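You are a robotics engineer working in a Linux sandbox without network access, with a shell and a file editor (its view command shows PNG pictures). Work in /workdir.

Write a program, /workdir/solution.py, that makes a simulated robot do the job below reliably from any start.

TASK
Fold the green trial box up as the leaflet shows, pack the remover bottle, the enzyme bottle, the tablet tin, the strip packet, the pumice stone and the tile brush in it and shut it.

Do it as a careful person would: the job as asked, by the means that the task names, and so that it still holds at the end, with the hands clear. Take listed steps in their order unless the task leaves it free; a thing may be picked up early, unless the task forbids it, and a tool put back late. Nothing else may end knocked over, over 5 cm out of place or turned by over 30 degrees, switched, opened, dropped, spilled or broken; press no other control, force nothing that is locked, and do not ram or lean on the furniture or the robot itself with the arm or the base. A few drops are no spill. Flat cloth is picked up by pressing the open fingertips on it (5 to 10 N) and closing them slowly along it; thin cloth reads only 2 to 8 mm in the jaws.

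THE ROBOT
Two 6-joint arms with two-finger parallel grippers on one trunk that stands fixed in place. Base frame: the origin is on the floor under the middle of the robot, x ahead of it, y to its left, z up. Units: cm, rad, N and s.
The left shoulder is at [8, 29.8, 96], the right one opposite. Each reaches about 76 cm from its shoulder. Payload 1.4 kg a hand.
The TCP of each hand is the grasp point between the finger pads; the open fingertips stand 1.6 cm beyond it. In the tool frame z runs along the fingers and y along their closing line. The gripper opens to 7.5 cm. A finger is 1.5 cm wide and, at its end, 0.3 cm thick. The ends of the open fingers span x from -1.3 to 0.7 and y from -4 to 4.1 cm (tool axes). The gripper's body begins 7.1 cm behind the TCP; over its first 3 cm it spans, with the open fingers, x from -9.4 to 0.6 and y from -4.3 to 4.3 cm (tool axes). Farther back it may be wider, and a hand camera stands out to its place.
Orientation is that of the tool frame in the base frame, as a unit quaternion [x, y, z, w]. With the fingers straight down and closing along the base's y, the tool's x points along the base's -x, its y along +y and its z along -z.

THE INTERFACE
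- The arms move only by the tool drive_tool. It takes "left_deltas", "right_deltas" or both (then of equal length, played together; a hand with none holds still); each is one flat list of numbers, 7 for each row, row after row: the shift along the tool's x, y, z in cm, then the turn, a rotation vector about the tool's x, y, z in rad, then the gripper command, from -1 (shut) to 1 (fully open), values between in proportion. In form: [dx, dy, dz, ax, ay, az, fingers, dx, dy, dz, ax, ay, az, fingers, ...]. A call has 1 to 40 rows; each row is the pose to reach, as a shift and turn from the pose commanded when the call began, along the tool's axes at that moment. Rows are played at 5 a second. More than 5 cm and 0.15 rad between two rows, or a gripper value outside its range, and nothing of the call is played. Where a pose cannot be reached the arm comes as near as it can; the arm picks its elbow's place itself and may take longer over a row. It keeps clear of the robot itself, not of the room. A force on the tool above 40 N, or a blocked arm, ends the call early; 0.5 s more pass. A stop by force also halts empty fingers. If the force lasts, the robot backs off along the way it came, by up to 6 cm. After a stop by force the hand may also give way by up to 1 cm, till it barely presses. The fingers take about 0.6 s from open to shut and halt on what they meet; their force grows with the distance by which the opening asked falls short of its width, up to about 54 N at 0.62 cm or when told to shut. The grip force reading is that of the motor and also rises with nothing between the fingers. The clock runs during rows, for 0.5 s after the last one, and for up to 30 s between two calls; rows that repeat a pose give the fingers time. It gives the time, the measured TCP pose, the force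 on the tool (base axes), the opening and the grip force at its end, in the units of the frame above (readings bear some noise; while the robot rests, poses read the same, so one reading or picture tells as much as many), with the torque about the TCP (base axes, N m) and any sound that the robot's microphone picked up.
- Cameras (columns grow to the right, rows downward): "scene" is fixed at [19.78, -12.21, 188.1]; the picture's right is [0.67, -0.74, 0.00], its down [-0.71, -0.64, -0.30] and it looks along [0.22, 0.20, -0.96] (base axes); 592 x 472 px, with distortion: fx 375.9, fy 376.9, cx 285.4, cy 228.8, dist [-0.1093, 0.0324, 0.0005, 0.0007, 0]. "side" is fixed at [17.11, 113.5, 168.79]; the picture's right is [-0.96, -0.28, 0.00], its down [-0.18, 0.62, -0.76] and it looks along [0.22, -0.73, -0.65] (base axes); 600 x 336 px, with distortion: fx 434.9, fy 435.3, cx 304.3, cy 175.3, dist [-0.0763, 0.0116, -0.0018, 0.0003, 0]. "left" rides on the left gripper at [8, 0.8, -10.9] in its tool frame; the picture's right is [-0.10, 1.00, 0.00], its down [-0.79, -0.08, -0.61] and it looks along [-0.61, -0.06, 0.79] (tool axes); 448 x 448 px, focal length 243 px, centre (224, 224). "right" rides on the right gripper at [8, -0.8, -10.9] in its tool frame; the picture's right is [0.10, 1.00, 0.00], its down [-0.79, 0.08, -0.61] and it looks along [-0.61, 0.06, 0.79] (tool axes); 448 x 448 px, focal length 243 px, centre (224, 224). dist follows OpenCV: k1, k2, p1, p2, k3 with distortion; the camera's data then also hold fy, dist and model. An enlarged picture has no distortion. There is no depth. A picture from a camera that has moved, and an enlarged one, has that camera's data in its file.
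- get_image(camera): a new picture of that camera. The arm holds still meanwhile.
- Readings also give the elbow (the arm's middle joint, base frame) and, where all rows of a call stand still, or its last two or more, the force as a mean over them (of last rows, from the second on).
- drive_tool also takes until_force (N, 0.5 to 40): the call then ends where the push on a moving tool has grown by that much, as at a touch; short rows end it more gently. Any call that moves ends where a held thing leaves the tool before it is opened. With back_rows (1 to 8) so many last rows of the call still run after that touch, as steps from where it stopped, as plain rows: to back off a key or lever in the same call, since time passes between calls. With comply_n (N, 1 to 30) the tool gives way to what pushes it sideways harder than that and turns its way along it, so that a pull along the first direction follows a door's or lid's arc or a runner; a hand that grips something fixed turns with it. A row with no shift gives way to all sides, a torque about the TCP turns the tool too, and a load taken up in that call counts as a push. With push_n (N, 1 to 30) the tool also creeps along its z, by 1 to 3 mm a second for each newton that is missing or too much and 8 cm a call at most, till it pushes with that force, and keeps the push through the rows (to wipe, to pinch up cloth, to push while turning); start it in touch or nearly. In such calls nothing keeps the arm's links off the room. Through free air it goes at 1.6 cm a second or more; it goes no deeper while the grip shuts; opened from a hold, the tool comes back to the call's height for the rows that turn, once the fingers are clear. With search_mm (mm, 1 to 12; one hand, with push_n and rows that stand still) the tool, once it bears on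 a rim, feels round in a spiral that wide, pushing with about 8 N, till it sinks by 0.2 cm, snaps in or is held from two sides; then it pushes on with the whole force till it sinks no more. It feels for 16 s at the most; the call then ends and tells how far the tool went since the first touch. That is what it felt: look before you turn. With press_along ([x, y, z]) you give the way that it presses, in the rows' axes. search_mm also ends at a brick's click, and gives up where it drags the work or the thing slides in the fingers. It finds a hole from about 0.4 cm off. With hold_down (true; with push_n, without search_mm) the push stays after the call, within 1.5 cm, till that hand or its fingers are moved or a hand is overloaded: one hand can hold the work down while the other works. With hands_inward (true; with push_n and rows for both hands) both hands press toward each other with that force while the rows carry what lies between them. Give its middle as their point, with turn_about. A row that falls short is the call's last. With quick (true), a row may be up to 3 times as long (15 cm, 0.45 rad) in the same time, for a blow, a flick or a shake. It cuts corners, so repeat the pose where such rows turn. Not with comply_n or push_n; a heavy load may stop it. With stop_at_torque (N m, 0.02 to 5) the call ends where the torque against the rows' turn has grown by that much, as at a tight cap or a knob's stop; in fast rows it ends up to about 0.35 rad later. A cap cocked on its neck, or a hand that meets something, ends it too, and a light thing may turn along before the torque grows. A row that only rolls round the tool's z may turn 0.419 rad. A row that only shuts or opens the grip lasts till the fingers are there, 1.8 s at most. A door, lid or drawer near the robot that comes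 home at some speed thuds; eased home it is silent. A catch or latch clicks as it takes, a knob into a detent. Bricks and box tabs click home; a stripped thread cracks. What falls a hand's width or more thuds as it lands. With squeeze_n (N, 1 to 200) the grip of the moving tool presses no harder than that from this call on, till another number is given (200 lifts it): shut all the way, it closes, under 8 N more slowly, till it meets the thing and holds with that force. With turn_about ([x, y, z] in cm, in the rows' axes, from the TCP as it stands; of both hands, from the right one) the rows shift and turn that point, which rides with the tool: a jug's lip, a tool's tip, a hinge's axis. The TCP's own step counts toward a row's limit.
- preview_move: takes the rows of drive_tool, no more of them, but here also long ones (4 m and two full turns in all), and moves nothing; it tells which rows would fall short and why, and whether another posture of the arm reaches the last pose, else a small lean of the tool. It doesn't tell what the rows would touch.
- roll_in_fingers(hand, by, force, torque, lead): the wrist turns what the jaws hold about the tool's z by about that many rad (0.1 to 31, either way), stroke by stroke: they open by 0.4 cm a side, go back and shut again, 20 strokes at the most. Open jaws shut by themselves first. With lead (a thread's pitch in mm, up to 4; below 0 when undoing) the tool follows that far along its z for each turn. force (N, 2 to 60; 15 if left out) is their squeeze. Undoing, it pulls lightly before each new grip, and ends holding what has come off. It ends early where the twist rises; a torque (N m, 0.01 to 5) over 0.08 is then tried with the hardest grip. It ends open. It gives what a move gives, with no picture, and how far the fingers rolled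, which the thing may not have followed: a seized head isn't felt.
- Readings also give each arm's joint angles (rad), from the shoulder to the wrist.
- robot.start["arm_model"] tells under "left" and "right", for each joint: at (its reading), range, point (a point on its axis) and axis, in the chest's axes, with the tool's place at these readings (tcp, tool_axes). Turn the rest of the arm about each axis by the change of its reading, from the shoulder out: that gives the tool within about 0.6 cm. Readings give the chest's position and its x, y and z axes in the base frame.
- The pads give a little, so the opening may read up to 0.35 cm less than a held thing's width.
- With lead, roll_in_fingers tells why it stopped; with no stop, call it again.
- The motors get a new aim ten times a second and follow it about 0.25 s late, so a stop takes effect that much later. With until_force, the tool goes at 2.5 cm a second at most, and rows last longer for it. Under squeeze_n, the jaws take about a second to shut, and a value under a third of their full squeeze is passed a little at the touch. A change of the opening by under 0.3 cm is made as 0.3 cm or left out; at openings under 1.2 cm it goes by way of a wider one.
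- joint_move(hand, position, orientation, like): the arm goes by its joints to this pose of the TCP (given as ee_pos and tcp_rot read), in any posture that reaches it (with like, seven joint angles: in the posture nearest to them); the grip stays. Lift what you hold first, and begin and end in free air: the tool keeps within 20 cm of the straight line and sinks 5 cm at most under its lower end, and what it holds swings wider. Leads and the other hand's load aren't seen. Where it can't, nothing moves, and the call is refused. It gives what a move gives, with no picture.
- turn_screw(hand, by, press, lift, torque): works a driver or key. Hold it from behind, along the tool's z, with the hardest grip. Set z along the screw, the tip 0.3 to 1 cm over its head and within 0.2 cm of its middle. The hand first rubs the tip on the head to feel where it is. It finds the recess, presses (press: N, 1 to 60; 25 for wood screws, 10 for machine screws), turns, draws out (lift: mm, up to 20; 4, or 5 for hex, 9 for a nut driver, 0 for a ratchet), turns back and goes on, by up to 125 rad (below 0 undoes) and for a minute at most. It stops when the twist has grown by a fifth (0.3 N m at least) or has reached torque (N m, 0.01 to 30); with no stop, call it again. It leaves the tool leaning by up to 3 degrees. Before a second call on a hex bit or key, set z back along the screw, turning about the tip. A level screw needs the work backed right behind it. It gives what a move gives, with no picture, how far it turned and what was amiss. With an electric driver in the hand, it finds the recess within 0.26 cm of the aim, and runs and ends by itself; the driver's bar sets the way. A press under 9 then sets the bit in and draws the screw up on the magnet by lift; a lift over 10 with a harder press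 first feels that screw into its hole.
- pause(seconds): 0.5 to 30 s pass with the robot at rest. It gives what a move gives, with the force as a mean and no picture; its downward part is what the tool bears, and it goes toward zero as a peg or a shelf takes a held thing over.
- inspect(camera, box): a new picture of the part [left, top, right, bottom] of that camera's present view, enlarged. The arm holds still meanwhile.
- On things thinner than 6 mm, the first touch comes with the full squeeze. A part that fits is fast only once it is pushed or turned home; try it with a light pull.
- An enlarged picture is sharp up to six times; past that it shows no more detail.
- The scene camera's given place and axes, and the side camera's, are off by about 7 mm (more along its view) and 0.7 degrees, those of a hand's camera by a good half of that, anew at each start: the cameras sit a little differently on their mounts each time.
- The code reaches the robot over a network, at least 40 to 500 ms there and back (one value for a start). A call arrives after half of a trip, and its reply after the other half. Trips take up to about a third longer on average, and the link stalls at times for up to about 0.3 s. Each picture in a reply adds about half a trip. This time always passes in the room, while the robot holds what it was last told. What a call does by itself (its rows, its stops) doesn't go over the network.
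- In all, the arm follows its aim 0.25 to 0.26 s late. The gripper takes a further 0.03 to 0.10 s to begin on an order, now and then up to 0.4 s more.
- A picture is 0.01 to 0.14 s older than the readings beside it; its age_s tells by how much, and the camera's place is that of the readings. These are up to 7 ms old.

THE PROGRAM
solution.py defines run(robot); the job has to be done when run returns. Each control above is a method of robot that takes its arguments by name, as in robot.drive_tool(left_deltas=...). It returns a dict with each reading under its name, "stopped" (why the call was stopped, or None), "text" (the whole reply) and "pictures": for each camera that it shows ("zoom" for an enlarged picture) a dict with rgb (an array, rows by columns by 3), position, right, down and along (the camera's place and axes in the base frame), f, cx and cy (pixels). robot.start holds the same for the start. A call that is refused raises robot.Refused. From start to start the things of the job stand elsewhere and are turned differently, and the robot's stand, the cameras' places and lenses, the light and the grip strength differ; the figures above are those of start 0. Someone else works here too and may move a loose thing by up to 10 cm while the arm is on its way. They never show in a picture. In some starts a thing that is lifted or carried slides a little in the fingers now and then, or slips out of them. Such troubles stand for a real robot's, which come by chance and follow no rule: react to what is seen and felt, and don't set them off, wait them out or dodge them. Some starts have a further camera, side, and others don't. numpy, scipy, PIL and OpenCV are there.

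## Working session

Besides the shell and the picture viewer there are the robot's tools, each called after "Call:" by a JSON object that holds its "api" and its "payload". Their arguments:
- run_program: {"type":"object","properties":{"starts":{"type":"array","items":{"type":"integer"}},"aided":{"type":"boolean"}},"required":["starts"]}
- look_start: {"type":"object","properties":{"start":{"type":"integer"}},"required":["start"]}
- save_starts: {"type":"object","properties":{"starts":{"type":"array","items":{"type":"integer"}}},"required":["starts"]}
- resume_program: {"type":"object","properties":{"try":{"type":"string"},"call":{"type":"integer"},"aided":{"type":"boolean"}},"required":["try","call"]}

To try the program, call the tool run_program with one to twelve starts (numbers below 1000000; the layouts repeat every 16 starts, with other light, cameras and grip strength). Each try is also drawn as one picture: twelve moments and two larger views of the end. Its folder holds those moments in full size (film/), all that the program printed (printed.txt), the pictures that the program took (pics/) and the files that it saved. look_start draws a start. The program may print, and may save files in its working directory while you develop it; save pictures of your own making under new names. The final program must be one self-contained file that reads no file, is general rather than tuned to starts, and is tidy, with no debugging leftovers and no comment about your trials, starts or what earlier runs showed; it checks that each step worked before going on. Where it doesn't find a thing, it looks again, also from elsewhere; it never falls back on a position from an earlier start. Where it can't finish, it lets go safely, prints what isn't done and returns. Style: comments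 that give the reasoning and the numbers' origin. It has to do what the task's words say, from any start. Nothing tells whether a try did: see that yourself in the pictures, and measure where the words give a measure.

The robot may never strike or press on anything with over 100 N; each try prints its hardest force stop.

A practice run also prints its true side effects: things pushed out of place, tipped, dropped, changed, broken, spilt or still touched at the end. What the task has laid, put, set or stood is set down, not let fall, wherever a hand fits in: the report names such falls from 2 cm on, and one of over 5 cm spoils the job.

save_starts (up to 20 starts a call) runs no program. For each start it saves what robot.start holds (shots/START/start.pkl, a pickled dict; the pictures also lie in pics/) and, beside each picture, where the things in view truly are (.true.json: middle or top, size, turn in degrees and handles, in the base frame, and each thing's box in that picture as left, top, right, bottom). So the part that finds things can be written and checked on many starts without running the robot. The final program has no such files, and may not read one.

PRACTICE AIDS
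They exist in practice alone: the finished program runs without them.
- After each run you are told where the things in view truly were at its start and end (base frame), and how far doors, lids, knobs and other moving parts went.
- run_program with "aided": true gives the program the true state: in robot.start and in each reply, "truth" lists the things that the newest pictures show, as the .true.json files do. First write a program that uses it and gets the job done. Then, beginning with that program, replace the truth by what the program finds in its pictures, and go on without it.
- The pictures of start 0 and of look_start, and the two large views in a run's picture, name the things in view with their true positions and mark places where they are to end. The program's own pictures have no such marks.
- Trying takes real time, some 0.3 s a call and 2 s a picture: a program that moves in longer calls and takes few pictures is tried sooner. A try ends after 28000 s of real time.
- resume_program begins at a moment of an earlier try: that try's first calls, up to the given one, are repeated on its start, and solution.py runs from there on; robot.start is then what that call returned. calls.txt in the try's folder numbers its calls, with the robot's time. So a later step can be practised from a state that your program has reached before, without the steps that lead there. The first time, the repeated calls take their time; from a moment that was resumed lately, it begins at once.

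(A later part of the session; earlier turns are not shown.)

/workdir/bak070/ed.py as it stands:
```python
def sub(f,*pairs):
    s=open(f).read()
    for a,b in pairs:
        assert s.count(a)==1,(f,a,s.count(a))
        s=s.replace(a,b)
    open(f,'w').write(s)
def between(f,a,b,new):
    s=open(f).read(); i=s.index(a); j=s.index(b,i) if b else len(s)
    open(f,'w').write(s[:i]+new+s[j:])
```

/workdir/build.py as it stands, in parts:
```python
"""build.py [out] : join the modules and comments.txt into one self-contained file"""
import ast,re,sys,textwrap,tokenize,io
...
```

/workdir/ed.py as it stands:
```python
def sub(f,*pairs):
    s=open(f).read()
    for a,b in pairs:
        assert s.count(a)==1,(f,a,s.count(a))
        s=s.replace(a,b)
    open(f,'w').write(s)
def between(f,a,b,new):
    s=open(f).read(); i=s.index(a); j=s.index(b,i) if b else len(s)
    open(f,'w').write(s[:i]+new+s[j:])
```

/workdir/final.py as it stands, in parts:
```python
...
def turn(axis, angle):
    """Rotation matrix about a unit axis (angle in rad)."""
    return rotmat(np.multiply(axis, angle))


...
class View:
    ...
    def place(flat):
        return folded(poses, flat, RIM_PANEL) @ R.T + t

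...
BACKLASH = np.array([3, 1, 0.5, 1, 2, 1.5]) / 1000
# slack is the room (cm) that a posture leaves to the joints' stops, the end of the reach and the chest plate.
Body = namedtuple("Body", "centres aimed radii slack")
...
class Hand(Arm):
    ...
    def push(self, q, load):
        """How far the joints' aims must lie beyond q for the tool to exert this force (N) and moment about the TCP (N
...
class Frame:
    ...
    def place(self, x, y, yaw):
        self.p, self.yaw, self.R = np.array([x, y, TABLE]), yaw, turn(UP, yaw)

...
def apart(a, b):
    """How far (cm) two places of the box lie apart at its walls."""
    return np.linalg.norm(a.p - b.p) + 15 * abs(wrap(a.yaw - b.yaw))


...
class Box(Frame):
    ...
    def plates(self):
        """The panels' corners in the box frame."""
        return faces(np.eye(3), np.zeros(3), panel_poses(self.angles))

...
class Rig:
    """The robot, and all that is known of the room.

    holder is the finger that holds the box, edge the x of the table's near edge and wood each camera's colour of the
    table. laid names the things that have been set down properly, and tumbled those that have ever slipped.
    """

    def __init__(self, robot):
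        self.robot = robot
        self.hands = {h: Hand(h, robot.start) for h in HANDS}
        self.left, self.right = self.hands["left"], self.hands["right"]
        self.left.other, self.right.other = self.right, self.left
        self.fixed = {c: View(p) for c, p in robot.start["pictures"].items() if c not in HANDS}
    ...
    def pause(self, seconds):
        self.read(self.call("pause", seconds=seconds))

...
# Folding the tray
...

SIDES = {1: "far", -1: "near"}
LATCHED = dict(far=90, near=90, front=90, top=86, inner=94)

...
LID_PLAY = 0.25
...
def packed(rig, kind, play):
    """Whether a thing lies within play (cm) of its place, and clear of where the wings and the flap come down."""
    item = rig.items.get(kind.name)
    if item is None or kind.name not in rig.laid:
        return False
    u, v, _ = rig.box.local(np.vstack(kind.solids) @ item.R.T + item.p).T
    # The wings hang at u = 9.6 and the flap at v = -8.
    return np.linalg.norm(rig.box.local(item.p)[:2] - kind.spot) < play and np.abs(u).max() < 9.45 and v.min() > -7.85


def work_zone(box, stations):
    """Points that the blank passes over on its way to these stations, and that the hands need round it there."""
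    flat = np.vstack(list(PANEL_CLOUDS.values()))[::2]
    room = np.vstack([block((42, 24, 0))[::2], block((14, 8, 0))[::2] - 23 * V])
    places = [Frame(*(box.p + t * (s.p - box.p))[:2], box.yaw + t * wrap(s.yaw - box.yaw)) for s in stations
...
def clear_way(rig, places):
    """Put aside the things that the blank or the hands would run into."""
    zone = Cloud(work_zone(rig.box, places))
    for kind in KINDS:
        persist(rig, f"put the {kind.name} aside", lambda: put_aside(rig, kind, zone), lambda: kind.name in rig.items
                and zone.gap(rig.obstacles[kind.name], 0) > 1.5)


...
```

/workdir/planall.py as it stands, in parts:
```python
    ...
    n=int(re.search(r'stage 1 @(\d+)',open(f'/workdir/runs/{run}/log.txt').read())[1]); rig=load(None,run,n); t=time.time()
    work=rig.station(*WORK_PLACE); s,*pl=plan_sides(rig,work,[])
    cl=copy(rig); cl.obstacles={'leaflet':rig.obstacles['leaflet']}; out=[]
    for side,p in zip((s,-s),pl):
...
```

```bash
cd /workdir && sed -n 190,222p runs/070_start133/log.txt | cut -c1-210; echo ------; sed -n 232,256p runs/070_start138/log.txt | cut -c1-210; echo -----; sed -n 20,62p runs/070_start138/log.txt | cut -c1-170
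```

```text
  down [-0.15  0.   -0.24] level 0.0
  under [-0.23  0.99  0.94] [ 1.6  -3.01 -0.98]
  up [0.02 0.77 0.5 ]
  observe 0 ['scene', 'right'] 205 [0.99 1.  ] [0.09 0.08] 64.9 [ 0.12 -0.14] 0.2
  [267 t754] est [39.17 -0.46] 3.4 {'front': 47} err None TRUE 
STEP == stage 4 @267 t754 21:56
STEP roll the inner wall over @267 t754 21:56
PLAN roll the inner wall over -2.6 1.0
  hold left [0.  7.5 0. ] [-0.56  0.57 -0.21] [-2.06  3.08 22.3 ]
  observe 0 ['scene', 'right'] 181 [0.99 1.  ] [0.1  0.07] inf [0.01 0.01] -0.0
  [273 t768] est [39.17 -0.46] 3.4 {} err None TRUE 
STOP stopped in row 40 (right hand): the held thing left the tool; the commanded pose is now the measured one [] [('left', array([-4.01,  4.56, 24.87]), np.float64(4.4), np.float64(3.0)), ('right', array([-2.33
  shut [-0.16 -8.63  2.83] 1.12 [-2.4 -6.2  7.2] 0
   # 276 ['heard:click, click']
STOP stopped in row 6 (right hand): the force on the tool passed its limit at 40 N (the readings are from after the stop); the commanded pose is now the measured one [] [('left', array([-2.6,  3.2,  7.1]), np.f
Trouble while trying to roll the inner wall over: stopped in row 6 (right hand): the force on the tool passed its limit at 40 N (the readings are from after the stop); the commanded pose is now the measured one
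TROUBLE stopped in row 6 (right hand): the force on the tool passed its limit at 40 N (the readings are from after the stop); the commanded pose is now the measured one
realign [-5. -7. 16. -1. -3. -3.]
realign [ -1. -13. -13.  18.  20.   2.]
  observe 0 ['scene'] 106 [1.] [0.16 0.1 ] 38.2 [-0.02  0.05] -0.0
  [283 t799] est [39.15 -0.4 ] 3.4 {'front': 90} err None TRUE 
STEP == stage 5 @283 t799 21:58
STEP fold the back @283 t799 21:58
PLAN tip the tray -0.4 2.4
tip left [ 0.  -8.8  2.2] 85
  observe 0 ['scene', 'left'] 139 [1. 1.] [0.15 0.07] inf [-0.01 -0.01] -0.0
  [286 t805] est [39.13 -0.41] 3.4 {} err None TRUE 
  wall left [-0.02  0.11 -0.53] 0.87
  observe 0 ['scene', 'left'] 135 [1. 1.] [0.15 0.14] 103.8 [0.11 0.03] 0.4
  [293 t831] est [39.11 -0.58] 3.6 {'back': 27} err None TRUE 
STEP == stage 6 @293 t831 21:59
STEP fold the far wing @293 t831 21:59
PLAN take the front wall 0.0 5.3
------
  [305 t886] est [38.14 -0.43] 2.9 {'front': 49} err None TRUE 
STEP == stage 4 @305 t886 21:52
STEP roll the inner wall over @305 t886 21:52
PLAN roll the inner wall over -2.7 1.0
  hold left [0.  7.5 0. ] [-0.83  0.52 -0.39] [-1.73  1.87 20.53]
  observe 0 ['scene', 'right'] 170 [1. 1.] [0.1  0.08] inf [0.03 0.11] 0.1
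  [311 t901] est [38.17 -0.32] 3.0 {} err None TRUE 
  shut [-0.19 -8.96  2.02] 1.44 [-1.52 -4.1   3.56] 0
STOP stopped in row 6 (right hand): the force on the tool passed its limit at 40 N (the readings are from after the stop); the commanded pose is now the measured one [] [('left', array([-2.8,  3.6,  7.9]), np.f
Trouble while trying to roll the inner wall over: stopped in row 6 (right hand): the force on the tool passed its limit at 40 N (the readings are from after the stop); the commanded pose is now the measured one
TROUBLE stopped in row 6 (right hand): the force on the tool passed its limit at 40 N (the readings are from after the stop); the commanded pose is now the measured one
realign [ -6.  -9.  11.   2. -10.  -3.]
realign [  2. -13.  -3.   9.  17.   0.]
  observe 0 ['scene'] 124 [1.] [0.15 0.1 ] 39.0 [-0.1   0.05] -0.0
  [321 t933] est [38.07 -0.26] 3.0 {'front': 90} err None TRUE 
STEP roll the inner wall over @321 t933 21:54
PLAN roll the inner wall over -2.9 0.9
  hold left [0.  7.5 0. ] [-0.73  0.66 -0.39] [-1.67  2.54 21.13]
  observe 0 ['scene', 'right'] 147 [1. 1.] [0.08 0.07] inf [ 0.19 -0.04] 0.2
  [326 t947] est [38.25 -0.3 ] 3.2 {} err None TRUE 
  shut [-0.17 -9.02  1.89] 1.44 [-3.18 -4.    2.48] 0
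   # 329 ['heard:click, click']
  drag [-0.15 -9.05  0.84] 1.71 [1.79 0.71 9.42] 2
  pressed [-0.2  -8.61  5.33] [ 1.22  1.38 20.39] 2
  observe 0 ['scene', 'right'] 115 [1. 1.] [0.18 0.06] 45.9 [-0.16  0.03] -0.4
-----
  seen scene tablet tin 0.95 [ 58.27 -28.13] 0
STEP == stage 1 @63 t141 21:22
plan 1 [(array([35.09, -3.17]), -3), (array([ 40.  , -11.88]), 12), (array([37.5 ,  0.12]), 3)]
STEP put the remover bottle aside @63 t141 21:23
aside remover bottle [ 20.52 -25.15] [ 26. -45.]
PLAN take the remover bottle -6.9 0.0
grasp right [ 0.5   0.3  -0.81] [0.   0.   1.27]
  item remover bottle 0.89 [0.2  0.25] 2
STOP None ["right hand out of reach, approached as far as the arm can: row 1 (row 1: the arm would meet the robot's body; short by 0.8 cm and 0.0 rad)"] [('left', array([
STOP None ["right hand out of reach, approached as far as the arm can: row 1 (row 1: the arm would meet the robot's body; short by 0.5 cm and 0.017 rad)"] [('left', array
  took 6.61 [-0.15  0.21  4.08] [ 0.25 -0.32 -0.  ]
PLAN take the remover bottle -7.5 0.0
grasp right [ 0.5   0.3  -0.81] [-1.5   0.    1.27]
  item remover bottle 0.91 [ 0.15 -0.  ] -1
STOP None ["right hand out of reach, approached as far as the arm can: row 2 (row 2: the arm would meet the robot's body; short by 1.1 cm and 0.017 rad)"] [('left', array
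  took 0.0 [0.02 0.   4.92] [ 0.38 -0.47 -0.  ]
PLAN take the remover bottle -8.2 -0.1
grasp right [ 0.5   0.3  -0.81] [-1.5   0.    1.27]
  item remover bottle 0.9 [-0.05 -0.03] 0
  took 0.0 [-0.04  0.01  4.93] [ 0.32 -0.21 -0.  ]
PLAN take the remover bottle -7.8 -0.0
grasp right [ 0.5   0.3  -0.81] [-1.5   0.    1.27]
  item remover bottle 0.91 [0.02 0.03] -1
  took 0.0 [0.06 0.31 4.92] [ 0.4  -0.15 -0.  ]
Trouble while trying to put the remover bottle aside: the remover bottle can't be taken
TROUBLE the remover bottle can't be taken
STOP None ['right hand out of reach, approached as far as the arm can: row 2 (row 2: joint 4 at its end (1 is at the shoulder); short by 0.3 cm and 0.0 rad)'] [('left', a
realign [-15. -44.  39.  -5.   4.   0.]
  observe 0 ['scene'] 210 [1.] [0.08 0.09] inf [-0.01 -0.01] -0.0
  [87 t234] est [35.08 -3.17] -3.2 {} err None TRUE 
STEP put the remover bottle aside @87 t234 21:26
aside remover bottle [ 20.23 -24.87] [ 26. -45.]
PLAN take the remover bottle -8.6 -0.1
grasp right [ 0.5   0.3  -0.81] [-1.5   0.    1.27]
STOP None ["right hand out of reach, approached as far as the arm can: row 28 (row 28: the arm would meet the robot's body; short by 0.3 cm and 0.017 rad)"] [('left', arr
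  item remover bottle 0.9 [-0.15 -0.  ] 1
  took 4.45 [-0.03 -0.04  0.05] [ 0.28 -0.3  -0.  ]
realign [ 1.12 13.63  3.05  5.48 13.8   5.26]
  set 4.26 [-0.13  0.19 -0.41] [ 0.43 -0.41 -0.  ] [-2.86 -0.58 10.79]
  item remover bottle 0.93 [ 0.17 -0.17] -1
  observe 0 ['scene', 'right'] 242 [1.   0.93] [0.08 0.09] inf [0.1  0.02] 0.2
  [100 t275] est [35.18 -3.15] -3.0 {} err None TRUE 
STEP put the enzyme bottle aside @100 t275 21:29
```

```bash
cd /workdir && sed -n 268,290p runs/070_start143/log.txt | cut -c1-200; echo; sed -n 182,196p runs/070_start140/log.txt | cut -c1-200; sed -n 1,119p lid.py
```

```text
  [375 t1009] est [39.31 -0.87] 9.1 {} err None TRUE 
STEP pack the tile brush @375 t1009 22:07
aside tile brush [69.48 20.96] [52.31 42.  ]
PLAN take the tile brush -10.5 -0.3
grasp left [-0.67  0.25 -0.7 ] [0.   0.   1.03]
  item tile brush 0.88 [-0.05  0.8 ] 0
  took 2.97 [ 0.04 -0.33 -0.24] [-0.23  0.66 -0.  ]
Trouble while trying to pack the tile brush: the left arm can't reach [70.2 20.6 82. ]
TROUBLE the left arm can't reach [70.2 20.6 82. ]
  observe 0 ['scene'] 56 [1.] [0.19 0.21] inf [-0.21  0.08] -0.3
  [382 t1041] est [39.1  -0.78] 8.8 {} err None TRUE 
STEP pack the tile brush @382 t1041 22:08
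aside tile brush [70.2  20.62] [52.1 42. ]
PLAN slide the tile brush -3.7 0.8
PLAN take the tile brush -3.0 1.8
grasp left [ 0.    0.34 -0.94] [0.   0.   1.03]
  item tile brush 0.87 [-0.15 -1.8 ] 0
  took 2.97 [ 0.1   0.22 -0.01] [-0.2   0.31 -0.  ]
  set 2.97 [-0.11  0.07  0.11] [ 0.15 -0.12 -0.  ] [0.99 0.55 6.8 ]
  item tile brush 0.88 [-0.25 -0.45] 2
PLAN take the tile brush -0.1 1.5
grasp left [ 0.  0. -1.] [0.  0.  0.7]
  item tile brush 0.89 [-0.05 -0.2 ] -2

STEP fold the near wing @262 t705 21:51
  observe 0 ['scene', 'left'] 208 [1.  0.9] [0.1  0.15] 381.3 [-0.01 -0.02] -0.0
  [264 t705] est [39.55 -4.04] 30.6 {'back': 19} err None TRUE 
PLAN fold the near wing -0.5 2.2
  pinched 0.0 [-7.4   4.91 10.24]
Trouble while trying to fold the near wing: the fingers missed the card
TROUBLE the fingers missed the card
  observe 0 ['scene'] 99 [0.99] [0.23 0.2 ] 2.3 [ 1.24 -1.78] -2.9
  [272 t738] est [40.79 -5.83] 27.7 {'nwing': 4} err None TRUE 
STEP fold the near wing @272 t738 21:53
PLAN take the front wall 0.0 5.4
  observe 0 ['scene', 'right'] 185 [0.61 0.98] [0.14 0.09] inf [-0.13  0.35] -0.2
  [275 t743] est [40.67 -5.47] 27.5 {} err None TRUE 
  wall right [-0.21 -0.09 -0.08] 0.88
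  observe 0 ['scene'] 82 [1.] [0.22 0.29] 168.2 [-0.02  0.31] -0.4
from fold import *

WALL_GRIP = np.array([0, -8.8, 2.2])
LID_PLAY = 0.25


def front_grips(hand, box):
    """Ways to take the box by its double front wall: (cost, finger, place)."""
    for u, slant, flip in product((0, -4, 4), (0, 15, 30, -15), (1, -1)):
        finger = Finger(hand, box, ramp(-V, 0, slant, flip), 0.0, (0, 0, TIP))
        finger.spot = WALL_GRIP + u * U
        yield abs(u) / 8 + abs(slant) / 40, finger, finger.spot


def moved(finger, box, force=(0, 0, 0), rows=1):
    """The waypoint that puts the box there, for a finger that grips its front wall."""
    turned, shift = panel_poses(box.angles)["base"]
    return Finger(finger.hand, box, turned @ finger.R, 0.0, finger.point).to(turned @ finger.spot + shift - CARD / 2 * UP, force, rows)


def take_wall(rig, finger, place):
    rig.park(finger.hand.other)
    approach(rig, finger.to(place + 7 * UP, width=4.5))
    rig.move(finger.to(place, width=4.5), finger.to(place, rows=5), rest=4, squeeze_n=35)
    log("  wall", finger.hand.name, finger.where() - place, finger.hand.width)
    rig.holder, finger.spot = finger, place
    if not 0.6 < finger.hand.width < 1.3:
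        raise Trouble("the fingers missed the front wall")
    follow_grip(rig)


def follow_grip(rig):
    """The box goes where the hand that grips its wall goes."""
    finger = rig.holder
    p, R = finger.hand.now()
    along, (turned, shift) = R @ finger.R.T @ U, panel_poses(rig.box.angles)["base"]
    yaw = np.arctan2(along[1], along[0])
    rig.box.place(*(p + R @ finger.point - turn(UP, yaw) @ (turned @ finger.spot + shift))[:2], yaw)


def leave_wall(rig):
    finger, rig.holder = rig.holder, None
    rig.move(finger.to(finger.spot, rows=3), finger.to(finger.spot, width=3.5, rows=3), finger.to(finger.spot + 7 * UP, width=3.5), squeeze_n=200)


def shift_box(rig, target, later=()):
    """The right hand puts the box there by its front wall and keeps it so; its grip is to serve for the later places too."""
    def options():
        for cost, finger, place in front_grips(rig.right, rig.box):
            yield cost, (finger, place), [finger.to(place + 7 * UP), *(moved(finger, b, -10 * UP) for b in (rig.box, target, *later))]
    if not rig.holder:
        take_wall(rig, *chosen(Site(rig.obstacles.values()).choose(options()), "take the front wall"))
    if apart(rig.box, target) > 2 or rig.box.angles.get("base", 0) != target.angles.get("base", 0):
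        rig.park(rig.left)
        rig.move(moved(rig.holder, rig.box, UP, 3), moved(rig.holder, target, UP), moved(rig.holder, target, -10 * UP, 4), speed=6)
        rig.box.angles["base"] = target.angles.get("base", 0)
        follow_grip(rig)


def tip_tray(rig):
    """Tip the tray up about the back crease while the lid stays on the table."""
    box = rig.box

    def tipped(finger, place, angle):
        hinge = np.array([place[0], 9.15, 0.1])
        return finger.to(hinge, -min(angle, 60) / 10 * UP, 1, turn(U, -rad(angle)) @ finger.R, point=finger.point + finger.R.T @ (hinge - place))

    def options():
        for hand, top in product(rig.hands.values(), (85, 78, 70, 60)):
            for cost, finger, place in front_grips(hand, box):
                yield cost + (85 - top) / 6, (finger, place, top), [finger.to(place + 7 * UP), *(tipped(finger, place, a) for a in (0, top / 2, top))]
    let_go(rig)
    finger, place, top = chosen(Site(rig.obstacles.values()).choose(options()), "tip the tray")
    log("tip", finger.hand.name, place, top)
    take_wall(rig, finger, place)
    rig.move(*(tipped(finger, place, a) for a in np.linspace(0, top, 26)), rest=15)
    peek("tipped", "back")
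    rig.move(*(tipped(finger, place, a) for a in np.linspace(top, 0, 20)), finger.to(place))
    follow_grip(rig)
    box.angles["back"] = 0.33 * top
    leave_wall(rig)


def pinching(hand, box, name, point, R, angles, width, rows):
    """The waypoint of a fingertip at a point of the flat blank, once it is folded to these angles."""
    turned, shift = panel_poses(angles)[name]
    return Finger(hand, box, turned @ R, width, (0, 0, TIP)).to(turned @ point + shift, rows=rows)


def pinch(rig, hand, open_, shut):
    rig.move(open_, shut, rest=3)
    log("  pinched", hand.width, hand.felt)
    if hand.width < 0.08:
        raise Trouble("the fingers missed the card")


def fold_wing(rig, s):
    box, hand, name = rig.box, rig.left, SIDES[s] + " wing"

    def options():
        for splay, lift in product((0, 15), (0, 15)):
            along = -V * np.cos(rad(splay)) - s * U * np.sin(rad(splay))

            def to(wing, width=0.0, draw=0.0, rows=1, R=frame(along, np.cross(along, -s * U)), lift=lift):
                angles = {**box.angles, name: wing, "back": box.angles["back"] + lift * np.clip((wing - 85) / 60, 0, 1)}
                return pinching(hand, box, name, [13.0 * s, 27.9, 0] - draw * R[:, 2], R, angles, width, rows)
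            yield splay / 30 + lift / 40, to, [to(start, 4.5, 5), to(start), to(75), to(top), to(85, 2, 5)]
    observe(rig, "back")
    start, top = box.angles.get(name, 0), 154
    to = chosen(Site(rig.obstacles.values(), other=rig.right.body_now()).choose(options()), f"fold the {name}")
    rig.go(to(start, 4.5, 5))
    pinch(rig, hand, to(start, 4.5), to(start, rows=4))
    rig.move(*(to(a) for a in np.linspace(start, top, 16)), rest=5)
    rig.pause(8)
    peek("held", name)
    rig.move(*(to(a) for a in np.linspace(top - 8, 92, 7)), to(92, 2.6, rows=3), to(92, 2.6, 6))
    box.angles[name] = 89
```

```bash
cd /workdir && python - <<'EOF'
from ed import *
sub('comments.txt',
('''slack is the room (cm) that a posture leaves to the joints' stops, the end of the reach and the chest plate.''',
 '''slack is the room (cm) that a posture leaves to the joints' stops, the end of the reach, the shoulder and the chest plate.'''),
('''>stops = min(
A joint's 0.05 rad from its stop count as 1 cm of room.
''','''>shoulder = (np.linalg
The controller also keeps the hand off the column of its own shoulder, 4 cm in radius.
>return Body(centres, aimed, radii, min(20
A joint's 0.05 rad from its stop count as 1 cm of room.
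'''),
('''table. laid names the things that have been set down properly, and tumbled those that have ever slipped.''',
 '''table. laid names the things that have been set down properly, and tumbled those that may lie on their side. overbent
tells for each side whether its overbending went through, and ajar that the lid hasn't yet been felt to be home. chance
varies the postures that are tried.'''),
('''>score /= 0.5 if on_card''','''=cap_first
The bottle's frame, turned round if its cap shows at the other end.

A dark cap is none of the bottle's colours, so the body alone fits either way round, 1.5 cm apart. The cap is narrow: at
its end the middle differs from the flanks, and at the bottle's foot it doesn't.
>score /= 0.5 if on_card'''),
('''@fold
Folding the tray
''','''@fold
Folding the tray
>LATCHED = dict
The angles of the tray's walls once the inner wall's tabs are in their slots.
'''),
('''The holder needs 21 N for friction to keep the blank still, leans 8 N against the push, and stands near its line so that
the blank doesn't turn.
''','''The holder needs 21 N for friction to keep the blank still, and leans 8 N against the push.
>return offset / 6 + 0.7
Friction at the edge takes up a push that is askew by some 25 degrees. A holder more than 9.5 cm off the push's line
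exceeds that, and the blank turns about it.
=overbend
Hold a side at about 150 degrees for 10 s, in which its crease takes the set that lets it rest at 90.

From 135 degrees on its ears bear on the floor and must be bent back too, which takes 12 N or more. A soft posture that
ends a call under that load counts as blocked; so when it has to be done again, each call ends with the load taken off.
'''),
('''>for push in (12, 15, 18)
To rest at 90 degrees the side has to be held at 150. From 135 on its ears bear on the floor and must be bent back too.
>rig.pause(10)
The crease takes its set within about 10 s.
''',''),
('''=take_wall
''','''>LID_PLAY = 0.25
A fingertip that presses the lid and stays higher than this (cm) above the shut lid's level has not got it home.
=take_wall
'''),
('''>for plate in box.plates()
Walls''','''>slants, leans, play =
The round tin can be taken from any side, but it doesn't roll square between pads that lean much.
>for plate in box.plates()
Walls'''),
('''The wings hang at u = 9.6 and the flap at v = -8.
''','''The wings hang at u = 9.6 and the flap at v = -8.
=elbow_room
Points that the hands may need round the blank at these stations: 5.5 cm beyond its sides, and 6 beyond its front end.
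=put_aside
Take a thing to a vacant place outside the zone from which it is easily taken again: the nearest that a grasp can serve.
=put_in
Pack a thing. If no one grasp serves both where it lies and in the box, it is first put down at a handier place.
'''),
('''=plan_sides
''','''=stands
A side that wasn't overbent to the end may be seen near upright, but would sink back under its ears.
=plan_sides
'''),
('''Put aside the things that the blank or the hands would run into.''','''Put aside the things that the blank or the hands would run into.

One that can't be taken may stay if the blank itself clears it, since the hands plan their way round all things.'''),
)
EOF
python build.py && sed -n 1,330p final.py
```

```text
lines 2691 stuck 0 twice set() unused []
"""Fold the flat green blank into its box, pack the six things in it and shut it.

The order is the leaflet's: sides up, four ears in, front wall up, inner wall rolled over till its tabs click, back wall
up, the lid's wings and flap in; then the things go in as listed and the lid is shut.

Three facts shape the program. The arms' readings are off by centimetres at the fingertips while the card is 2.5 mm
thick, so each arm is first calibrated on the blank, whose outline is known. The joints are soft and their friction
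hides small forces, so a force isn't sensed but exerted, by aiming the joints beyond the contact. And a crease keeps
only about 0.6 of the angle at which it was held, so every fold is overbent and held for a while. After each step a
model of the box is fitted to new pictures, and the step is repeated until the fold or the thing is seen in place.

Units are cm, N and rad; fold angles, and the leans that a hand is given, are in degrees. The box's frame has its origin
on the table under the middle of the box's floor, u across toward the far side, v toward the lid and z up.
"""

import re
from collections import namedtuple
from contextlib import suppress
from copy import copy
from itertools import islice, product

import cv2
import numpy as np
from scipy.spatial import cKDTree
from scipy.spatial.distance import cdist
from scipy.spatial.transform import Rotation

HANDS = ("left", "right")
# The table's height. Cameras and arms are all fitted to the blank lying at this height, so they agree on it.
TABLE = 74.0
U, V, UP = np.eye(3)
rad = np.radians


class Trouble(Exception):
    """A step could not be done."""


def unit(v):
    v = np.array(v, float)
    return v / np.linalg.norm(v)


def wrap(angle):
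    return (angle + np.pi) % (2 * np.pi) - np.pi


def turn(axis, angle):
    """Rotation matrix about a unit axis (angle in rad)."""
    return rotmat(np.multiply(axis, angle))


def rotvec(R):
    """Rotation vector of a matrix; OpenCV's conversions are many times quicker than scipy's for single rotations."""
    return cv2.Rodrigues(np.ascontiguousarray(R))[0].ravel()


def rotmat(v):
    return cv2.Rodrigues(np.array(v, float))[0]


def cross(a, b):
    """As np.cross, without its overhead, which would take up most of the planning time."""
    return a[..., [1, 2, 0]] * b[..., [2, 0, 1]] - a[..., [2, 0, 1]] * b[..., [1, 2, 0]]


def frame(z, y):
    """Tool orientation with the fingers along z, closing as nearly as possible along y."""
    z = unit(z)
    y = np.array(y, float)
    y = unit(y - z * (y @ z))
    return np.column_stack([cross(y, z), y, z])


# The readings list seven angles, of which the third is always zero.
JOINTS = [0, 1, 3, 4, 5, 6]
# Of the joints' position loops (N m/rad), from how far each gives under the load that its motor reports.
STIFFNESS = np.array([80, 80, 80, 10, 10, 10.0])
# Upper arm upright, forearm level, fingers straight down: the posture in which the links' lengths are read off.
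UPRIGHT = np.array([0, 0, 1, 1, 1, 0]) * np.pi / 2
# The fingertips are given as 1.6 cm beyond the TCP, but bear on a surface as if they ended at 1.3.
TIP = 1.3


class Arm:
    """The kinematics that the robot gives for one arm: a yaw joint, three parallel pitch joints, a roll and a spin."""

    def __init__(self, model, chest):
        self.at = np.array(model["at"])[JOINTS]
        self.limits = np.array(model["range"])[JOINTS]
        self.points = np.array(model["point"])[JOINTS] + chest
        self.axes = np.array([unit(model["axis"][j]) for j in JOINTS])
        self.tcp = np.array(model["tcp"]) + chest
        self.tool = Rotation.from_matrix(np.array(model["tool_axes"]).T).as_matrix()
        p, self.down, points, axes = self.chain(UPRIGHT)
        self.senses = np.sign((axes * [UP, V, V, V, U, UP]).sum(1))
        wrist = np.r_[points[5][:2], points[4][2]]
        self.wrist = self.down.T @ (wrist - p)
        self.links = np.diff([complex(x, z) for x, _, z in (*points[:4], wrist)])

    def chain(self, q):
        """The TCP's place and orientation, and each joint's point and axis, at these joint angles."""
        R, t, points, axes = np.eye(3), np.zeros(3), [], []
        for point, axis, angle in zip(self.points, self.axes, q - self.at):
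            points.append(R @ point + t)
            axes.append(R @ axis)
            r = turn(axis, angle)
            t, R = t + R @ (point - r @ point), R @ r
        return R @ self.tcp + t, R @ self.tool, np.array(points), np.array(axes)

    def inverse(self, p, R):
        """Joint angles for a pose, elbow up (None: too far)."""
        x, y, z = p + R @ self.wrist - self.points[0]
        yaw = np.arctan2(y, x)
        M = turn(UP, -yaw) @ R @ self.down.T
        pitch, roll, spin = np.arctan2(M[0, 2],
                                       M[2, 2]), -np.arcsin(np.clip(M[1, 2], -1, 1)), np.arctan2(M[1, 0], M[1, 1])
        shoulder, upper, fore, last = self.links
        span = complex(np.hypot(x, y), z) - shoulder - last * np.exp(-1j * pitch)
        bend = (abs(span) ** 2 - abs(upper) ** 2 - abs(fore) ** 2) / (2 * abs(upper) * abs(fore))
        if abs(bend) > 1:
            return None
        elbow = np.angle(fore / upper) + np.arccos(bend)
        lift = np.angle((upper + fore * np.exp(-1j * elbow)) / span)
        return wrap(UPRIGHT + self.senses * [yaw, lift, elbow, pitch - lift - elbow, roll, spin])


# Spheres (x, y, z, radius in the tool frame) round the camera's stalk, the jaws' rail, the motor and one finger, from
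# the gripper's given spans and its pictures.
HAND_SPHERES = np.array([(*p, 2.2) for p in np.linspace((8.85, 0, -12), (1.06, 0, -10.5), 4)]
                        + [(x, y, -6.3, 1.85) for x in (-8.85, -4.5, -0.2) for y in (-5.3, 0, 5.3)]
                        + [(-4.4, 0, z, 3.95) for z in (-11, -14, -17)])
FINGER_SPHERES = np.array([(-0.1, 0.15, 0.7, 0.7), (-0.4, 0.4, -1, 1), (-0.5, 0.9, -3, 1.2), (-3.3, 0.7, -3, 1.2)])
# Opposite corners of the plate in front of the chest. The controller keeps even the commanded pose clear of it; this
# box and the spheres' radii match what preview_move allows to 0.4 cm.
PLATE = np.array([-20, -42.1, 79.8]), np.array([15.7, 42.1, 85.0])


def spheres(chain, width):
    """Centres and radii of the spheres of a whole arm; the first eight are the fingers'."""
    p, R, points, _ = chain
    fingers = FINGER_SPHERES + [0, width / 2, 0, 0]
    hand = np.vstack([fingers, fingers * [1, -1, 1, 1], HAND_SPHERES])
    t = np.linspace(0, 1, 7)[:, None]
    centres = np.vstack([hand[:, :3] @ R.T + p, points[4] + t[::3] * (points[3] - points[4]),
                         points[3] + t * (points[2] - points[3])])
    return centres, np.r_[hand[:, 3], [3.95] * 3, [5.55] * 7]


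def plate_gap(centres, radii):
    d = np.maximum(PLATE[0] - centres, centres - PLATE[1])
    return (np.linalg.norm(np.maximum(d, 0), axis=1) - radii).min()


# ----------------------------------------------------------------------------------------------------------------------
# The box's shape, and how it and other solids are fitted to pictures
# ----------------------------------------------------------------------------------------------------------------------

# The card's thickness, as the jaws read it.
CARD = 0.25


def mirrored(points):
    return [(-u, v) for u, v in points[::-1]]


def symmetric(half):
    return half + mirrored(half)


def _panels():
    """name -> (parent, a point of its crease, the crease's direction, outline), measured on pictures of the flat blank.
    """
    P = {"base": (None, (0, -9.25), (1, 0), symmetric([(10.15, -9.15), (10.15, 9.15)])),
         "front": ("base", (0, -9.15), (-1, 0), symmetric([(10.2, -14.4), (10.2, -9.15)])),
         "top": ("front", (0, -14.48), (-1, 0), symmetric([(9.72, -15.17), (9.75, -14.4)])),
         "inner": ("top", (0, -15.17), (-1, 0), symmetric([(3.7, -20.29), (3.95, -20.59), (7.1, -20.59),
                                                           (7.35, -20.29), (9.42, -20.29), (9.72, -15.17)])),
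         "back": ("base", (0, 9.15), (1, 0), symmetric([(10.1, 9.15), (10.1, 14.4)])),
         "lid": ("back", (0, 14.45), (1, 0), symmetric([(9.68, 14.4), (9.68, 31.72)])),
         "flap": ("lid", (0, 31.74), (1, 0), symmetric([(9.08, 31.72), (7.89, 36.12)]))}
    side = [(10.15, -8.75), (15.3, -8.75), (15.3, 8.75), (10.15, 8.75)]
    ear = [(10.45, 8.75), (15.1, 8.75), (15.1, 12.75), (14.13, 14.65), (10.45, 14.65)]
    wing = [(9.68, 15.1), (10.5, 15.28), (11.38, 15.83), (12.3, 16.83), (13.18, 18.15), (14.06, 20.0),
            (14.06, 29.26), (9.68, 31.06)]
    for name, s in (("far", 1), ("near", -1)):
        flip = (lambda points: points) if s > 0 else mirrored
        P[name] = ("base", (s * 10.15, 0), (0, -s), flip(side))
        P[name + " back ear"] = (name, (0, 8.8), (1, 0), flip(ear))
        P[name + " front ear"] = (name, (0, -8.8), (-1, 0), flip([(u, -v) for u, v in ear[::-1]]))
        P[name + " wing"] = ("lid", (s * 9.69, 0), (0, -s), flip(wing))
    return P


PANELS = _panels()


def panel_poses(angles):
    """Each panel's (R, t) from the flat blank's mid-plane to the box frame; angles in degrees."""
    poses = {}
    for name, (parent, pivot, axis, _) in PANELS.items():
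        R, t = poses[parent] if parent else (np.eye(3), np.array([0, 0, CARD / 2]))
        a = angles.get(name, 0.0)
        if a:
            r, c = turn((*axis, 0), np.radians(a)), np.array([*pivot, 0.0])
            R, t = R @ r, t + R @ (c - r @ c)
        poses[name] = R, t
    return poses


def _rim(spacing=0.8):
    """Points along all panels' outlines: the panel's number, the point and the outline's direction there."""
    names, points, tangents = [], [], []
    for k, (_, _, _, corners) in enumerate(PANELS.values()):
        corners = np.array(corners, float)
        for a, b in zip(corners, np.roll(corners, -1, 0)):
            n = max(1, int(round(np.linalg.norm(b - a) / spacing)))
            for t in (np.arange(n) + 0.5) / n:
                names.append(k), points.append([*(a + t * (b - a)), 0]), tangents.append([*unit(b - a), 0])
    return np.array(names), np.array(points), np.array(tangents)


RIM_PANEL, RIM_POINT, RIM_TANGENT = _rim()
CORNERS = [np.array([(u, v, 0) for u, v in panel[3]]) for panel in PANELS.values()]


def folded(poses, flat, panel):
    """Points of the flat blank, each on its panel (by number), in the box frame."""
    turns, shifts = (np.array(part)[panel] for part in zip(*poses.values()))
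    return np.einsum("nij,nj->ni", turns, flat) + shifts


# Colours are compared as tints: log(green / red) and log(blue / red), less those of the table. That takes out
# brightness and shade. WOOD is the table's own pair in a camera without a cast, and CARD_TINT is the green card's tint.
WOOD = np.array([-0.10, -0.35])
CARD_TINT = np.array([0.47, 0.42])


def pose_of(pic):
    return np.array(pic["position"],
                    float), Rotation.from_matrix(np.column_stack([pic["right"], pic["down"], pic["along"]])).as_matrix()


class View:
    """A picture with its camera. tint holds each pixel's tint and card whether it is green card (1) or not (-1); both
    are nan where the picture can't tell.
    """

    def __init__(self, pic, wood=WOOD):
        self.p, self.R = pose_of(pic)
        self.f = np.array([pic["f"], pic.get("fy", pic["f"])], float)
        self.c = np.array([pic["cx"], pic["cy"]], float) - 0.5
        self.dist, self.distant = pic.get("dist"), self.p[2] > TABLE + 70
        self.rgb = cv2.GaussianBlur(pic["rgb"].astype(np.float32), (0, 0), 0.8)
        self.size = np.array(self.rgb.shape[1::-1])
        logs = np.log(self.rgb + 6)
        # Where red is clipped it is at least as strong as on the table; where all is clipped, take it for white.
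        logs[..., 0] = np.where(self.rgb[..., 0] > 248, np.maximum(logs[..., 0], logs[..., 1] - wood[0]), logs[..., 0])
        self.tint = (logs[..., 1:] - logs[..., :1] - wood).astype(np.float32)
        self.tint[self.rgb.min(2) > 245] = 0.09, 0.26
        green, blue, light = self.tint[..., 0], self.tint[..., 1], self.rgb.mean(2)
        card, table = (green > 0.35) & (blue < green + 0.3), np.hypot(green, blue) < 0.12
        # The robot's dark grey parts tell nothing of what lies behind them. The hand cameras look into deeper shade, so
        # their limit is lower.
        dark = max(1.15 * np.percentile(light[card], 75) if card.sum() > 2000 else 0, 0.72 * np.median(light[table])
                   if table.sum() > 2000 else 0)
        grey = (np.abs(green - 0.09) < 0.11) & (np.abs(blue - 0.33) < 0.2)
        self.tint[grey & (light < min(dark, 170) * (1 if self.distant else 0.5))] = np.nan
        self.nearest = None
        # The limit, 0.27, lies between the green tints of table (0) and card (0.47). What is bluer than that is the
        # brush.
        self.card = np.where(blue < green + 0.3, np.clip((green - 0.27) / 0.08, -1, 1), np.nan)

    def lens(self, C):
        """Pixels of points given in the camera's frame."""
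        xy = C[..., :2] / np.maximum(C[..., 2:], 0.01)
        if self.dist is not None:
            k1, k2, p1, p2, _ = self.dist
            x, y = xy[..., 0], xy[..., 1]
            r = np.minimum(x * x + y * y, 2.0)
            f = 1 + k1 * r + k2 * r * r
            xy = np.stack([x * f + 2 * p1 * x * y + p2 * (r + 2 * x * x),
                           y * f + p1 * (r + 2 * y * y) + 2 * p2 * x * y], -1)
        return np.clip(xy * self.f + self.c, -3e4, 3e4)

    def project(self, X):
        return self.lens((np.asarray(X, float) - self.p) @ self.R)

    def holds(self, px):
        return ((px >= 0) & (px <= self.size - 1)).all(-1)

    def mask(self, polygons, scale=1.0):
        """The pixels that these convex polygons, given in the camera's frame, cover."""
        mask = np.zeros(np.round(self.size[::-1] * scale).astype(int), np.uint8)
        for C in polygons:
            ahead = C[:, 2] > 1
            if not ahead.all():
                step, cut = np.roll(C, -1, 0) - C, ahead != np.roll(ahead, -1)
                C = np.vstack([C[ahead], C[cut] + step[cut] * (1 - C[cut, 2:]) / step[cut, 2:]])
            if len(C):
                px = (self.lens(C) + 0.5) * scale - 0.5
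                cv2.fillConvexPoly(mask, cv2.convexHull(np.round(px * 8).astype(np.int32)), 1, shift=3)
        return mask

    def hide(self, solids):
        """Blank out what lies behind these convex solids."""
        mask = self.mask([(corners - self.p) @ self.R for corners in solids]) > 0
        self.tint[mask] = self.card[mask] = np.nan


def sample(image, px):
    """An image's values at these pixels; nan outside it."""
    px = px.astype(np.float32)
    return cv2.remap(image, px[..., 0], px[..., 1], cv2.INTER_LINEAR, borderMode=cv2.BORDER_CONSTANT,
                     borderValue=[np.nan] * 4)


def faces(R, t, poses):
    """The panels' corners, for a box whose frame lies at (R, t)."""
    return [(corners @ turned.T + shift) @ R.T + t for corners, (turned, shift) in zip(CORNERS, poses.values())]


# Rim points: where they lie on the flat blank, on which panel, their pixels and normals, and the pixels per cm there.
Outline = namedtuple("Outline", "flat panel px normal scale")


def part_of(line, keep):
    return Outline(*(part[keep] for part in line))
```

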